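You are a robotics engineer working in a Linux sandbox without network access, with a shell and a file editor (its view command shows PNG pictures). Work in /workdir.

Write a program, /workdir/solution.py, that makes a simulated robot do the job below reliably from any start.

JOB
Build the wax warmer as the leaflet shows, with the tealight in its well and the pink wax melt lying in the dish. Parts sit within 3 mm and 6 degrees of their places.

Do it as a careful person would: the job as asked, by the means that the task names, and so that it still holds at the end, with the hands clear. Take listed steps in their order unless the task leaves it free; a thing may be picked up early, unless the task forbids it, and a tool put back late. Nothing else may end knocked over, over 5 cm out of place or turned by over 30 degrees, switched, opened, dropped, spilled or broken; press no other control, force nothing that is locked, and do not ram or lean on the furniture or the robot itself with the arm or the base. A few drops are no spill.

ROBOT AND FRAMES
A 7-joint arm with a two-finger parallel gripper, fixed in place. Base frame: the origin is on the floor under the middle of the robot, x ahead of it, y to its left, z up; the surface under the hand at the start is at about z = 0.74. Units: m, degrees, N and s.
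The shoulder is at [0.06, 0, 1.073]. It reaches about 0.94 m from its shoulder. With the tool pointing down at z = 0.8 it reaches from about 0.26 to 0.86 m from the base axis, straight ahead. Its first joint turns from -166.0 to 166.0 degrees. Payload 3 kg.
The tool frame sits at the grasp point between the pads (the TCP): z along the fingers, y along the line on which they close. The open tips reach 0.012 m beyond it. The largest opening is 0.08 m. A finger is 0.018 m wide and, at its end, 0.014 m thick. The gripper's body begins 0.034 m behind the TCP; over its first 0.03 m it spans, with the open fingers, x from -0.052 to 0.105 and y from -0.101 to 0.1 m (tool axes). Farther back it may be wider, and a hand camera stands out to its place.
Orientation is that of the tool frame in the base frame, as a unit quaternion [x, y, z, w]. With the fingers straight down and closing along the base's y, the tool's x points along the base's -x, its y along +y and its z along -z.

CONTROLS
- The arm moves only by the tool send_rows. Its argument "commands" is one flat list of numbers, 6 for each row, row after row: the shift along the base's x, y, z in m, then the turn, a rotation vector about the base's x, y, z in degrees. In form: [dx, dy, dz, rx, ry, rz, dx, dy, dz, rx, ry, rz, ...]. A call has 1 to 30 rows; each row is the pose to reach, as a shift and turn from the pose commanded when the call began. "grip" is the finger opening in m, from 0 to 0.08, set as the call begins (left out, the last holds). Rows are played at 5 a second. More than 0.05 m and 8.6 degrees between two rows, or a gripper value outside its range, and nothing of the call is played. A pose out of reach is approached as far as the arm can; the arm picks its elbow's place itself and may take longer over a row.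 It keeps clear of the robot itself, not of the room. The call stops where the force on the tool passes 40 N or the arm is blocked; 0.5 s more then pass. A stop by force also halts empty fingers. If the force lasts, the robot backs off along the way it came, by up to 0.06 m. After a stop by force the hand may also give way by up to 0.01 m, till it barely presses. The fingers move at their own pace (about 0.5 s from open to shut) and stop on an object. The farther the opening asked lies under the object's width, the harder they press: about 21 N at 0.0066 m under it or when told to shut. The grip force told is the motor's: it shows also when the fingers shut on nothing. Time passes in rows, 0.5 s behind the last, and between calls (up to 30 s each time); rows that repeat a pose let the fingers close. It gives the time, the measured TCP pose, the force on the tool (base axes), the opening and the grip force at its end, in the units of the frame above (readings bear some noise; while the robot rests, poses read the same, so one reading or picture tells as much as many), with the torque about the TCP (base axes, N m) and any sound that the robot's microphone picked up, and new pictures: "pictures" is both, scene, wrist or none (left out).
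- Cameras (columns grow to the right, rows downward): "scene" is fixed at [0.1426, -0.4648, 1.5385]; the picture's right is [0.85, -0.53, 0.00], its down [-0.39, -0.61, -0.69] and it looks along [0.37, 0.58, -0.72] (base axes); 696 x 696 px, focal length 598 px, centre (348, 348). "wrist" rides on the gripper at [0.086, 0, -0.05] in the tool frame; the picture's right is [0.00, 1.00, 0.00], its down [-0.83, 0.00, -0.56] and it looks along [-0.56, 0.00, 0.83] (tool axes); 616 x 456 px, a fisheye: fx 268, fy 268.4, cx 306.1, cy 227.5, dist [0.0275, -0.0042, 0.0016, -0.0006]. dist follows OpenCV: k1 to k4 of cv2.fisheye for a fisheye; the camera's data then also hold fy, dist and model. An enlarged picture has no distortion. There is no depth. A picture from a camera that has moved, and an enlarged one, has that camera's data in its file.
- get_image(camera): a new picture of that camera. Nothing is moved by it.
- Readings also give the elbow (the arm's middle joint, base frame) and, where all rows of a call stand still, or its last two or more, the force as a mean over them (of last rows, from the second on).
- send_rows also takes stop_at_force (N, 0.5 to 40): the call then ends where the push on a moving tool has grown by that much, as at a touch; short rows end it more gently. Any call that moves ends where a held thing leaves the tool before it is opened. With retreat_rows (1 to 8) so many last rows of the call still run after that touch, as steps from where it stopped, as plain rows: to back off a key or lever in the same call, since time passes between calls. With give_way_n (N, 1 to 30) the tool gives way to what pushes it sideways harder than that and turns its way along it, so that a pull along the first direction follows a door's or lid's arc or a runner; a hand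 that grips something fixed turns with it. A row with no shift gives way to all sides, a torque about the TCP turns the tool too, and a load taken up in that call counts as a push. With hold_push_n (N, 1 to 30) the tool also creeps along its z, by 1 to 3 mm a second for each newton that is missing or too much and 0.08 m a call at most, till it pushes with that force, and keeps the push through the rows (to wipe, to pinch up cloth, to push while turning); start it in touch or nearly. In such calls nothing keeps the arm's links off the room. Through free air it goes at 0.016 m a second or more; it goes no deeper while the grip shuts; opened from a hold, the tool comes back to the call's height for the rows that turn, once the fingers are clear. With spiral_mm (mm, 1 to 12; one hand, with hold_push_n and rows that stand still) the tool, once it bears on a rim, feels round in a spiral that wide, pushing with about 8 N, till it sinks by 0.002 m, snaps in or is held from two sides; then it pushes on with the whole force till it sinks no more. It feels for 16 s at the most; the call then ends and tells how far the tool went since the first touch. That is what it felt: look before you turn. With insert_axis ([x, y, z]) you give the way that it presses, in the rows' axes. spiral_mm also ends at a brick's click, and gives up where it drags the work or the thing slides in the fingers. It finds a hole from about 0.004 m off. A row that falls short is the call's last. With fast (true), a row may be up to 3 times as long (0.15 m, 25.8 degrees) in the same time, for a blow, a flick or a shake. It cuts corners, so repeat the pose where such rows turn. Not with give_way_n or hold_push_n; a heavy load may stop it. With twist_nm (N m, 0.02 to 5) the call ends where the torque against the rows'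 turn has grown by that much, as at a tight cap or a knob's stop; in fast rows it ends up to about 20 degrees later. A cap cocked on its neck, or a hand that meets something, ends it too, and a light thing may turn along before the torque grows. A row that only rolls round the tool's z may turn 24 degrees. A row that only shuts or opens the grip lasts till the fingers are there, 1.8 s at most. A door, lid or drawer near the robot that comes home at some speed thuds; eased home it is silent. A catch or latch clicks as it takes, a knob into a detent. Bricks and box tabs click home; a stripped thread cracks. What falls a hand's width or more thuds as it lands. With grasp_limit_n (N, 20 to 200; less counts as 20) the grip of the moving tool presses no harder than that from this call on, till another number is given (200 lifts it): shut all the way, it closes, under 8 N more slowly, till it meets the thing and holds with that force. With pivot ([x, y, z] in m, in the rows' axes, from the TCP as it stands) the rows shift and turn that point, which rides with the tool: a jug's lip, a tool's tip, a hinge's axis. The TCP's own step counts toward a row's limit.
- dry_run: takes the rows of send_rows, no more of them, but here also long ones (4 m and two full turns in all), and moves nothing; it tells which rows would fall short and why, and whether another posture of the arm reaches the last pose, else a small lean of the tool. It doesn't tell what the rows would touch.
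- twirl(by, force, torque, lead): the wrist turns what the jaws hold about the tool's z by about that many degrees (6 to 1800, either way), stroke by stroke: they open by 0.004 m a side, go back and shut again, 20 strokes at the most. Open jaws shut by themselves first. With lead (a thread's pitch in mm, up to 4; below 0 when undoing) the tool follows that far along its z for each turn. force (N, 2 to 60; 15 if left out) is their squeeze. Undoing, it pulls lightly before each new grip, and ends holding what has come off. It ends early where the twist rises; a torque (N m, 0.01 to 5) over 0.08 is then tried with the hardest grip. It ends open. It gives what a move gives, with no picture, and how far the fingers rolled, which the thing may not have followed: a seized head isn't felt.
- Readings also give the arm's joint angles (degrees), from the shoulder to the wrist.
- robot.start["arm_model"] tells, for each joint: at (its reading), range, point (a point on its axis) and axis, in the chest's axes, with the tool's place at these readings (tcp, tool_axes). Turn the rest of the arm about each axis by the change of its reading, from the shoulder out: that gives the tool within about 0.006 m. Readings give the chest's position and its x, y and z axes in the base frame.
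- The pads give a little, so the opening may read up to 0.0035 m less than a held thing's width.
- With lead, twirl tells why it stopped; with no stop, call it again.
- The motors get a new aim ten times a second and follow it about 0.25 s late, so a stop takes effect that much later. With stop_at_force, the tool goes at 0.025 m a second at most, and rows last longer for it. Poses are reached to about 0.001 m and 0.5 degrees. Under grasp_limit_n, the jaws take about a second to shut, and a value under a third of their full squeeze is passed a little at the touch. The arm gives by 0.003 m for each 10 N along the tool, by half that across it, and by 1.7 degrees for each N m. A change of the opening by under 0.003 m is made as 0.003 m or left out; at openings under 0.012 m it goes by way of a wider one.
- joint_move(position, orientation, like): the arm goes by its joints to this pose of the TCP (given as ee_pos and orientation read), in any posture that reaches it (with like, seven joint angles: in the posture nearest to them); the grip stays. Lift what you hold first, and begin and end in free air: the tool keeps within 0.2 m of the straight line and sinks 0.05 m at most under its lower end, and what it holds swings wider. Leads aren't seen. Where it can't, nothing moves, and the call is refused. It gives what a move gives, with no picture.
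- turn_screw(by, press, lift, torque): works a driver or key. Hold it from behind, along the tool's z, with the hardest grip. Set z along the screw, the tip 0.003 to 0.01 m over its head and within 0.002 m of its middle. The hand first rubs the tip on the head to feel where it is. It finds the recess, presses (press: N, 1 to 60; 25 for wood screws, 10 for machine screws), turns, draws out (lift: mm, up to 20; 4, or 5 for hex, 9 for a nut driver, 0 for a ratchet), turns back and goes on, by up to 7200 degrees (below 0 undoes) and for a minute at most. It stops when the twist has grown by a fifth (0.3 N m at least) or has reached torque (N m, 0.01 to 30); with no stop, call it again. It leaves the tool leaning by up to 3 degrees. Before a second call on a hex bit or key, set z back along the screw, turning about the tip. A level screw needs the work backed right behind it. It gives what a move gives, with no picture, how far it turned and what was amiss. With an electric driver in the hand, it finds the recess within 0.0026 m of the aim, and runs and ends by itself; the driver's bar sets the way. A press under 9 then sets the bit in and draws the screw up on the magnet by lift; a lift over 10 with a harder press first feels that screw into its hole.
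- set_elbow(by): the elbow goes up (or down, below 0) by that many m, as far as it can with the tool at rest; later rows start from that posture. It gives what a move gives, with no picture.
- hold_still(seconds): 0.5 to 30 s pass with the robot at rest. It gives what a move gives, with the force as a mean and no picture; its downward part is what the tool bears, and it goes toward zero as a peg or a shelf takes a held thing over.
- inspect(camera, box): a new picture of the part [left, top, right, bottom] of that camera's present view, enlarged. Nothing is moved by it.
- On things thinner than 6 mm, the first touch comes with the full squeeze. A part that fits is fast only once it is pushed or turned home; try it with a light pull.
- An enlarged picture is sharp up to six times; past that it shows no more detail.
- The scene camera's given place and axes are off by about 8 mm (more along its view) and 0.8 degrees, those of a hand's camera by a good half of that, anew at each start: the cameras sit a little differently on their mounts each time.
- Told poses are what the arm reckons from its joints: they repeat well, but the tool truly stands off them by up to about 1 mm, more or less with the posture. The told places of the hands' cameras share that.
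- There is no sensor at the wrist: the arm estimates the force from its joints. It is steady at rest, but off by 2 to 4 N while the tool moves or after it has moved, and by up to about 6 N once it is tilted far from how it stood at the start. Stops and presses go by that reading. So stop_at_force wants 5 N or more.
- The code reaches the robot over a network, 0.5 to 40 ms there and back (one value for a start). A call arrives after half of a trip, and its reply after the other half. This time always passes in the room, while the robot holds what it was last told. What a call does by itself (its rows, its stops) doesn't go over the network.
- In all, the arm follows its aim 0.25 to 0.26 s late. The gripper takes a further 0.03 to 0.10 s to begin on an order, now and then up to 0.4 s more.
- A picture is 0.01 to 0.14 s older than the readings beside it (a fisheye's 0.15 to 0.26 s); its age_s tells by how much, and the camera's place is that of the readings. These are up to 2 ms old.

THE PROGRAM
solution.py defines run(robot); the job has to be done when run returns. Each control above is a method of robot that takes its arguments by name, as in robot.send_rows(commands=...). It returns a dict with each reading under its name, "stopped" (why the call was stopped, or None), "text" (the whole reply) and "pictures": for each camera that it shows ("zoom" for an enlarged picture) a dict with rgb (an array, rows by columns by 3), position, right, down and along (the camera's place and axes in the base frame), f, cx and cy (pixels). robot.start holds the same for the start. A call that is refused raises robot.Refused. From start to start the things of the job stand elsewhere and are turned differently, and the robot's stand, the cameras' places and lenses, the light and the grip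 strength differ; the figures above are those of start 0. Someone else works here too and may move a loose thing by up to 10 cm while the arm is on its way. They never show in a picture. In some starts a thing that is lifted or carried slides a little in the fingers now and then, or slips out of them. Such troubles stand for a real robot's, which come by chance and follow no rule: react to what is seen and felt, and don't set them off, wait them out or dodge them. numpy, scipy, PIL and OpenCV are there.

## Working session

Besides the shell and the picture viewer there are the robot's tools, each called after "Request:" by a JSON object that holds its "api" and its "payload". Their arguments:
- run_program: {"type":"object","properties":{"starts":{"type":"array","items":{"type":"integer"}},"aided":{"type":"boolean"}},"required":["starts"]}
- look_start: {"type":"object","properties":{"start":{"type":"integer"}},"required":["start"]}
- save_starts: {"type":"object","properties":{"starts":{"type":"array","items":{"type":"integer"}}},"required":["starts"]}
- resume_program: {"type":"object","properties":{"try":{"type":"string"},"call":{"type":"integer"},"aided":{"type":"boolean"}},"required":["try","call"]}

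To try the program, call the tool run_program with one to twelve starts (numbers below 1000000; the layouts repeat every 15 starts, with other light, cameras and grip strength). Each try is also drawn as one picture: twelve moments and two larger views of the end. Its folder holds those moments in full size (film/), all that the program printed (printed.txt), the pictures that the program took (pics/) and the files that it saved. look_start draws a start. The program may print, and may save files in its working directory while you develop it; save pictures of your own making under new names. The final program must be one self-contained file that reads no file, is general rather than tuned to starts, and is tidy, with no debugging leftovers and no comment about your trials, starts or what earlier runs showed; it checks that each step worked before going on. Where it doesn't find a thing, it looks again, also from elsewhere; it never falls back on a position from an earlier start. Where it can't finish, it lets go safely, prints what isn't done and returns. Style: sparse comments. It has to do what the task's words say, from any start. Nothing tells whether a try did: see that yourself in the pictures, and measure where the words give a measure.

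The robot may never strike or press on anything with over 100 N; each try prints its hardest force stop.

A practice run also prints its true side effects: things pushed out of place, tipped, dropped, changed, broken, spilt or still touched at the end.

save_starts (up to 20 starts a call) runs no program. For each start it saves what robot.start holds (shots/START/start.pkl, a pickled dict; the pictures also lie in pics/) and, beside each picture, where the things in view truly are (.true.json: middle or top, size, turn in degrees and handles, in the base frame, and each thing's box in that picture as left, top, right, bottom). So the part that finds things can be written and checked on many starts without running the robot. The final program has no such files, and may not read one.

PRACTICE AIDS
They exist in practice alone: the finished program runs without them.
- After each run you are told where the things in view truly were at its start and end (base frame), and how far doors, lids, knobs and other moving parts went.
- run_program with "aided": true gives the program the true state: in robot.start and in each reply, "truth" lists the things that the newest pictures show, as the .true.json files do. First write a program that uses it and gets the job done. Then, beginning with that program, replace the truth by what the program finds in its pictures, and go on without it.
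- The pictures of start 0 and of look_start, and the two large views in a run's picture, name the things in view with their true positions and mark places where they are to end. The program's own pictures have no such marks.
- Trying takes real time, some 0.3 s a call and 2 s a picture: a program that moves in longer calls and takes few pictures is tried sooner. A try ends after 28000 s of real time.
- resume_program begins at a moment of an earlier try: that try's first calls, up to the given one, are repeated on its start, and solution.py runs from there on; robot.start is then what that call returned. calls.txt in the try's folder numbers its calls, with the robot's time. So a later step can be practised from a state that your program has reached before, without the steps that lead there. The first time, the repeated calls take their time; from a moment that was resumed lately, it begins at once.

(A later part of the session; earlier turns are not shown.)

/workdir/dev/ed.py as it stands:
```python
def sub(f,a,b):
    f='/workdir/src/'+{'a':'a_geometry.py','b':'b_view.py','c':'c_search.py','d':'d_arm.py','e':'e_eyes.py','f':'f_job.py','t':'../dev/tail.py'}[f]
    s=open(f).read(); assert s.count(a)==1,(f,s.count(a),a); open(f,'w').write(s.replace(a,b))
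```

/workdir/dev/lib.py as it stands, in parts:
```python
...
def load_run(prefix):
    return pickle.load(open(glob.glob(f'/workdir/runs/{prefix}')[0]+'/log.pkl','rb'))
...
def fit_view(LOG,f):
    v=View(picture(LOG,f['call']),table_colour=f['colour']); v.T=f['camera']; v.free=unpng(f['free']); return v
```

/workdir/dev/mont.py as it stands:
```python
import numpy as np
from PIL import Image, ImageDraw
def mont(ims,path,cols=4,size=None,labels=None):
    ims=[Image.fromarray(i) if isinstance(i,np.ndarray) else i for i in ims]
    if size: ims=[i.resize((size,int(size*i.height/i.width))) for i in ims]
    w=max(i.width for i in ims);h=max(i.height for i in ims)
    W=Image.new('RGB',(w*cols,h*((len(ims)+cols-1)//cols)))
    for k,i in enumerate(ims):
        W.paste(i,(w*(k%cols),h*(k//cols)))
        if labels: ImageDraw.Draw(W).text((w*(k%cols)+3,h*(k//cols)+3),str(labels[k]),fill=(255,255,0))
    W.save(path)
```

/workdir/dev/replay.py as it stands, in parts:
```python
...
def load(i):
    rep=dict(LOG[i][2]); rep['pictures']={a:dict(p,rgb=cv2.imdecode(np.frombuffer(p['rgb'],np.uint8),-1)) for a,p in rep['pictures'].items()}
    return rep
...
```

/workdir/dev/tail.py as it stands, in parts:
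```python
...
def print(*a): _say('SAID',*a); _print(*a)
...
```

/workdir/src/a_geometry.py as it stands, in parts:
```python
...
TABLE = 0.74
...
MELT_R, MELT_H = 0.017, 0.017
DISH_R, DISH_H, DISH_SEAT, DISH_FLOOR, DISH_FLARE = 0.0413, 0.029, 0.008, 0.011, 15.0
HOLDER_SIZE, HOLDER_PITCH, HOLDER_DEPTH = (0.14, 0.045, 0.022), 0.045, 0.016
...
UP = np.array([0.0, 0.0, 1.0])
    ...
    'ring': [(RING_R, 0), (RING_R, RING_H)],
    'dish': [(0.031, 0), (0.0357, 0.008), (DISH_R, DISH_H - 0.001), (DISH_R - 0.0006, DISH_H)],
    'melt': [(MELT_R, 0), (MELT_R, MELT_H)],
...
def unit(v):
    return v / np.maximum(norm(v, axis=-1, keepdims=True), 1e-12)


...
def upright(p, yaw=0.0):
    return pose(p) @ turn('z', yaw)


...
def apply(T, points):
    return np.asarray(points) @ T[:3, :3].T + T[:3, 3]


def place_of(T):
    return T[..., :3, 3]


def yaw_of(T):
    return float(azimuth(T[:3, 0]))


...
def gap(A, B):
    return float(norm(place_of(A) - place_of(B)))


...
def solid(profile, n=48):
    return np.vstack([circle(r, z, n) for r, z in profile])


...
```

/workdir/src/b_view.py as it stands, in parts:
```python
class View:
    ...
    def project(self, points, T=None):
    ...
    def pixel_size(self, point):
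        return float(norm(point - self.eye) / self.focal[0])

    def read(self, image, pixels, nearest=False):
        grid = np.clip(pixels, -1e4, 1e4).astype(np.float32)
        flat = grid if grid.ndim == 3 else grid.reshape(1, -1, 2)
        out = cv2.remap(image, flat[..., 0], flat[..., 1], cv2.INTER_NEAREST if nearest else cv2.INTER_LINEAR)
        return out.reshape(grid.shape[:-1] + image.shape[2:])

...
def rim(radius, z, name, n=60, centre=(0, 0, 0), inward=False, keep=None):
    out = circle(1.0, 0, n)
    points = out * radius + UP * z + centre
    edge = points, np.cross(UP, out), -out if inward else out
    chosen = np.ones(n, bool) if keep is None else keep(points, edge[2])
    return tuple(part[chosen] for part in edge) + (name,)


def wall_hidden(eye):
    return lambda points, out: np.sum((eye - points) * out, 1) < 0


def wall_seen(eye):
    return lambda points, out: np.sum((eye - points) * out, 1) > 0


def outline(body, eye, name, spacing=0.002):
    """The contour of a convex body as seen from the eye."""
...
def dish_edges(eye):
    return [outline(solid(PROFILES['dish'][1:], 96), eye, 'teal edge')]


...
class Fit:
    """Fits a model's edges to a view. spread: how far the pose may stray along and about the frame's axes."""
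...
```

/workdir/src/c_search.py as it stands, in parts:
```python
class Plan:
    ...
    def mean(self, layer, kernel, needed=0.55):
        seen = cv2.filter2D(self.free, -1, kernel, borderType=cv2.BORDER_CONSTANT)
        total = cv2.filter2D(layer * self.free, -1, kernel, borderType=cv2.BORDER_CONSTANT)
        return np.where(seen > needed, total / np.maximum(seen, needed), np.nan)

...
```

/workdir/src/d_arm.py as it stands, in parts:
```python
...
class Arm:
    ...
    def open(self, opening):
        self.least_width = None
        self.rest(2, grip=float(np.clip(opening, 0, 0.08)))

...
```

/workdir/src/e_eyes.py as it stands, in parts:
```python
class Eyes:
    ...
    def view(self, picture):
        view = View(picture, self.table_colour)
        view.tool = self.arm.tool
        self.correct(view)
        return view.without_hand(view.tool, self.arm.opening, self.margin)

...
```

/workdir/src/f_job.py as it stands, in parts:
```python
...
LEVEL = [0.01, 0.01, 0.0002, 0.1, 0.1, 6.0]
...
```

```bash
cd /workdir; cat > /tmp/t.py <<'E'
exec(open('/workdir/dev/lib.py').read())
np.set_printoptions(precision=2)
eps=[]
for r in sorted(glob.glob('runs/010_*')):
    LOG,F=load_run(r[5:]); seen=set(); ep={0:[],1:[]}
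    for f in F:
        if f['name']!='dish' or f['who']=='measure_load' or f['call'] in seen or f['truth'] is None: continue
        seen.add(f['call']); c=np.array(f['truth']['centre']); v=fit_view(LOG,f); up=int(c[2]>.8)
        g=upright([c[0],c[1],.821 if up else TABLE]); fs=[]
        for m in (lambda eye:[rim(.0376,DISH_H,'light',72,inward=True)], lambda eye:[rim(DISH_R-.0002,DISH_H-.0005,'teal edge',72,keep=wall_hidden(eye))]):
            fs.append(Fit(v,m,g,[.01,.01,.003,.5,.5,6],.005))
        ep[up].append(fs)
    eps+=[(up,e) for up,e in ep.items() if len(e)>1]
def res(x):
    out=[]
    for k,(up,e) in enumerate(eps):
        T=upright([*(e[0][0].T[:2,3]+x[5+2*k:7+2*k]*1e-3),TABLE+up*x[4]*1e-3])
        for fs in e:
            for j,f in enumerate(fs):
                if not f.count: continue
                P=unit(f.points*[1,1,0])*x[2*j]*1e-3+UP*x[2*j+1]*1e-3
                Tj=upright(place_of(T),yaw_of(f.T))
                out.append((np.sum((f.view.project(apply(Tj,P))-f.pixels)*f.normals,1)*f.view.pixel_size(place_of(T))*1e3)[f.inliers])
    return np.concatenate(out)
r=least_squares(res,np.r_[37.6,29,41.1,28.5,81,np.zeros(2*len(eps))]); print(len(eps),r.x[:5],r.fun.std())
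print(json.load(open('shots/0/pics/000_scene.true.json'))['things'][-3:])
E
python3 /tmp/t.py
```

```text
9 [38.06 28.93 41.46 27.78 80.47] 0.6627516140215614
[{'name': 'wax dish', 'centre': [0.624, -0.266, 0.755], 'size': [0.084, 0.082, 0.029], 'yaw': -76.0, 'tilt': 0, 'foot_top_z': [0.74, 0.769], 'box': [535, 480, 595, 536]}, {'name': 'wax melt', 'centre': [0.711, 0.236, 0.748], 'size': [0.034, 0.034, 0.017], 'yaw': -39.0, 'tilt': 0, 'foot_top_z': [0.74, 0.757], 'box': [396, 287, 414, 305]}, {'name': 'post holder', 'centre': [0.612, 0.307, 0.751], 'size': [0.14, 0.045, 0.022], 'yaw': -92.0, 'tilt': 0, 'foot_top_z': [0.74, 0.762], 'box': [317, 266, 372, 322]}]
```

```bash
cd /workdir; cat > /tmp/e.py <<'E'
exec(open('dev/ed.py').read())
sub('a', "DISH_R, DISH_H, DISH_SEAT, DISH_FLOOR, DISH_FLARE = 0.0413, 0.029, 0.008, 0.011, 15.0", "DISH_R, DISH_BORE, DISH_H, DISH_SEAT, DISH_FLOOR, DISH_FLARE = 0.0415, 0.038, 0.029, 0.009, 0.0115, 15.0")
sub('a', "[(0.031, 0), (0.0357, 0.008), (DISH_R, DISH_H - 0.001), (DISH_R - 0.0006, DISH_H)]", "[(0.031, 0), (0.0357, DISH_SEAT), (DISH_R, DISH_H - 0.0015), (DISH_R - 0.001, DISH_H)]")
sub('b', "eye, 'teal edge')]", "eye, 'teal edge'), rim(DISH_BORE, DISH_H, 'light', inward=True)]")
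E
python3 /tmp/e.py; cat > /tmp/t.py <<'E'
exec(open('/workdir/dev/lib.py').read())
np.set_printoptions(precision=1)
D={'new':(dish_edges,LEVEL),'newz':(dish_edges,[.01,.01,.001,.5,.5,6]),'outz':(lambda e:dish_edges(e)[:1],[.01,.01,.001,.5,.5,6])}
def mm(r,tol): return (lambda eye:[outline(solid([(r,0),(r,MELT_H)]),eye,'pink edge',0.001)],LEVEL,tol)
def m2(r,tol,n='pink edge'): return (lambda eye:[rim(r,MELT_H,n,90),rim(r,0,'pink edge',90,keep=wall_seen(eye))],LEVEL,tol)
M={'old':mm(.0163,.0012),'a':m2(.0163,.0012),'b':m2(.0163,.0015),'c':m2(.016,.0012),'d':m2(.0166,.0012)}
for name,V,H in (('dish',D,.029),('melt',M,.017)):
  E={k:[] for k in V}
  for r in sorted(glob.glob('runs/010_*')):
    LOG,F=load_run(r[5:]); seen=set()
    for f in F:
        if f['name']!=name or f['who']=='measure_load' or f['call'] in seen or f['truth'] is None: continue
        seen.add(f['call']); c=np.array(f['truth']['centre'])
        if f['truth']['tilt']>2 or norm(apply(f['T'],[0,0,H/2])-c)>.006: continue
        v=fit_view(LOG,f); z=TABLE if c[2]<.8 else {'dish':.821,'melt':.8325}[name]
        ray=unit((c-v.eye)*[1,1,0]); side=np.cross(UP,ray)
        for k,(model,spread,*tol) in V.items():
            fs=[Fit(v,model,upright([c[0]+a,c[1]+b,z]),spread,.005,tolerance=tol[0] if tol else .0005) for a,b in((.002,-.002),(-.002,.002))]
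            fit=fs[0]; e=(apply(fit.T,[0,0,H/2])-c)*1e3; e=np.array([e@ray,e@side,e[2]]); E[k].append(np.r_[e,fit.quality,gap(fs[0].T,fs[1].T)*1e3])
  for k in E: a=np.array(E[k]); print(name,k,len(a),'mean',a.mean(0).round(2).tolist(),'std',a.std(0).round(2).tolist(),'max',abs(a).max(0),'minq %.2f'%a[:,3].min())
E
python3 /tmp/t.py
```

```text
dish new 22 mean [-1.27, -0.42, -0.38, 0.72, 0.06] std [0.81, 1.04, 0.35, 0.04, 0.07] max [3.2 2.4 0.6 0.8 0.3] minq 0.59
dish newz 22 mean [-1.18, -0.44, -0.5, 0.72, 0.17] std [0.72, 1.04, 0.36, 0.06, 0.18] max [2.7 2.4 0.9 0.8 0.6] minq 0.60
dish outz 22 mean [-1.28, -0.42, -0.46, 0.84, 0.15] std [0.62, 1.03, 0.32, 0.05, 0.4] max [2.4 2.3 0.8 0.9 1.9] minq 0.76
melt old 12 mean [0.06, -0.39, 0.35, 0.76, 0.13] std [0.59, 0.7, 0.48, 0.06, 0.14] max [1.8 1.5 1.1 0.8 0.5] minq 0.58
melt a 12 mean [0.18, -0.44, 0.22, 0.83, 0.05] std [0.48, 0.72, 0.44, 0.02, 0.04] max [1.4 1.6 1.  0.9 0.1] minq 0.78
melt b 12 mean [0.19, -0.42, 0.21, 0.9, 0.07] std [0.52, 0.74, 0.43, 0.02, 0.09] max [1.7 1.7 1.  0.9 0.3] minq 0.87
melt c 12 mean [0.19, -0.4, 0.24, 0.81, 0.14] std [0.59, 0.73, 0.44, 0.02, 0.11] max [1.9 1.6 1.  0.8 0.4] minq 0.75
melt d 12 mean [0.24, -0.49, 0.17, 0.82, 0.05] std [0.45, 0.7, 0.44, 0.03, 0.04] max [1.3 1.8 1.1 0.9 0.2] minq 0.76
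```

```bash
cd /workdir; cat > /tmp/t.py <<'E'
exec(open('/workdir/dev/lib.py').read())
np.set_printoptions(precision=2)
V=[]
for r in sorted(glob.glob('runs/010_*'))+sorted(glob.glob('runs/009_*')):
    LOG,F=load_run(r[5:]); seen=set()
    for f in F:
        if f['name']!='dish' or f['who']=='measure_load' or f['call'] in seen or f['truth'] is None or f['truth']['tilt']>1: continue
        seen.add(f['call']); c=np.array(f['truth']['centre']); V.append((fit_view(LOG,f),c,int(c[2]>.8)))
print(len(V))
def test(rin,zin,ro,zo,rl,zl):
    prof=[(rl,zl),(ro,zo),(ro-.0006,zo+.001)]
    m=lambda eye:[outline(solid(prof,96),eye,'teal edge'),rim(rin,zin,'light',inward=True)]
    E=[]
    for v,c,up in V:
        fit=Fit(v,m,upright([c[0],c[1],.821 if up else TABLE]),[.01,.01,.001,.5,.5,6],.003); ray=unit((c-v.eye)*[1,1,0]); e=(place_of(fit.T)-[c[0],c[1],.821 if up else TABLE])*1e3
        E.append([e@ray,e[2],fit.quality,up])
    E=np.array(E); print((np.array([rin,zin,ro,zo,rl,zl])*1e3),'table',E[E[:,3]==0,:3].mean(0),'ring',E[E[:,3]==1,:3].mean(0),'sd %.2f'%E[:,0].std())
test(.0376,.029,.0413,.028,.0357,.008)
test(.0376,.028,.0413,.027,.0357,.008)
test(.0376,.028,.041,.027,.0354,.008)
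test(.0373,.028,.041,.027,.0351,.007)
test(.0376,.028,.0413,.027,.0354,.007)
test(.0373,.0285,.041,.0275,.035,.007)
E
python3 /tmp/t.py
```

```text
50
[37.6 29.  41.3 28.  35.7  8. ] table [-0.89 -0.24  0.95] ring [-1.16 -0.4   0.93] sd 0.50
[37.6 28.  41.3 27.  35.7  8. ] table [-0.93  0.74  0.9 ] ring [-1.44  0.61  0.9 ] sd 0.56
[37.6 28.  41.  27.  35.4  8. ] table [-1.65  1.63  0.76] ring [-2.2   1.33  0.8 ] sd 0.57
[37.3 28.  41.  27.  35.1  7. ] table [-1.59  1.54  0.92] ring [-1.95  1.2   0.92] sd 0.50
[37.6 28.  41.3 27.  35.4  7. ] table [-0.91  0.73  0.92] ring [-1.32  0.59  0.91] sd 0.51
[37.3 28.5 41.  27.5 35.   7. ] table [-1.59  1.06  0.93] ring [-1.88  0.71  0.92] sd 0.49
```

```bash
cd /workdir; python3 - <<'E'
s=open('/tmp/t.py').read()
s=s[:s.index('test(.0376,.029')]+'''
test(.0379,.029,.0416,.028,.036,.008)
test(.038,.029,.0417,.028,.0361,.008)
test(.038,.0285,.0417,.0275,.0361,.008)
test(.038,.0285,.0417,.0275,.0358,.007)
test(.0379,.0285,.0417,.0275,.0358,.007)
'''
exec(s)
E
```

```text
50
[37.9 29.  41.6 28.  36.   8. ] table [-0.23 -1.03  0.95] ring [-0.53 -1.01  0.92] sd 0.52
[38.  29.  41.7 28.  36.1  8. ] table [-0.02 -1.28  0.95] ring [-0.31 -1.22  0.91] sd 0.51
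[38.  28.5 41.7 27.5 36.1  8. ] table [-0.08 -0.76  0.94] ring [-0.48 -0.7   0.91] sd 0.50
[38.  28.5 41.7 27.5 35.8  7. ] table [-0.02 -0.79  0.94] ring [-0.35 -0.72  0.91] sd 0.50
[37.9 28.5 41.7 27.5 35.8  7. ] table [-0.01 -0.81  0.94] ring [-0.32 -0.75  0.94] sd 0.50
```

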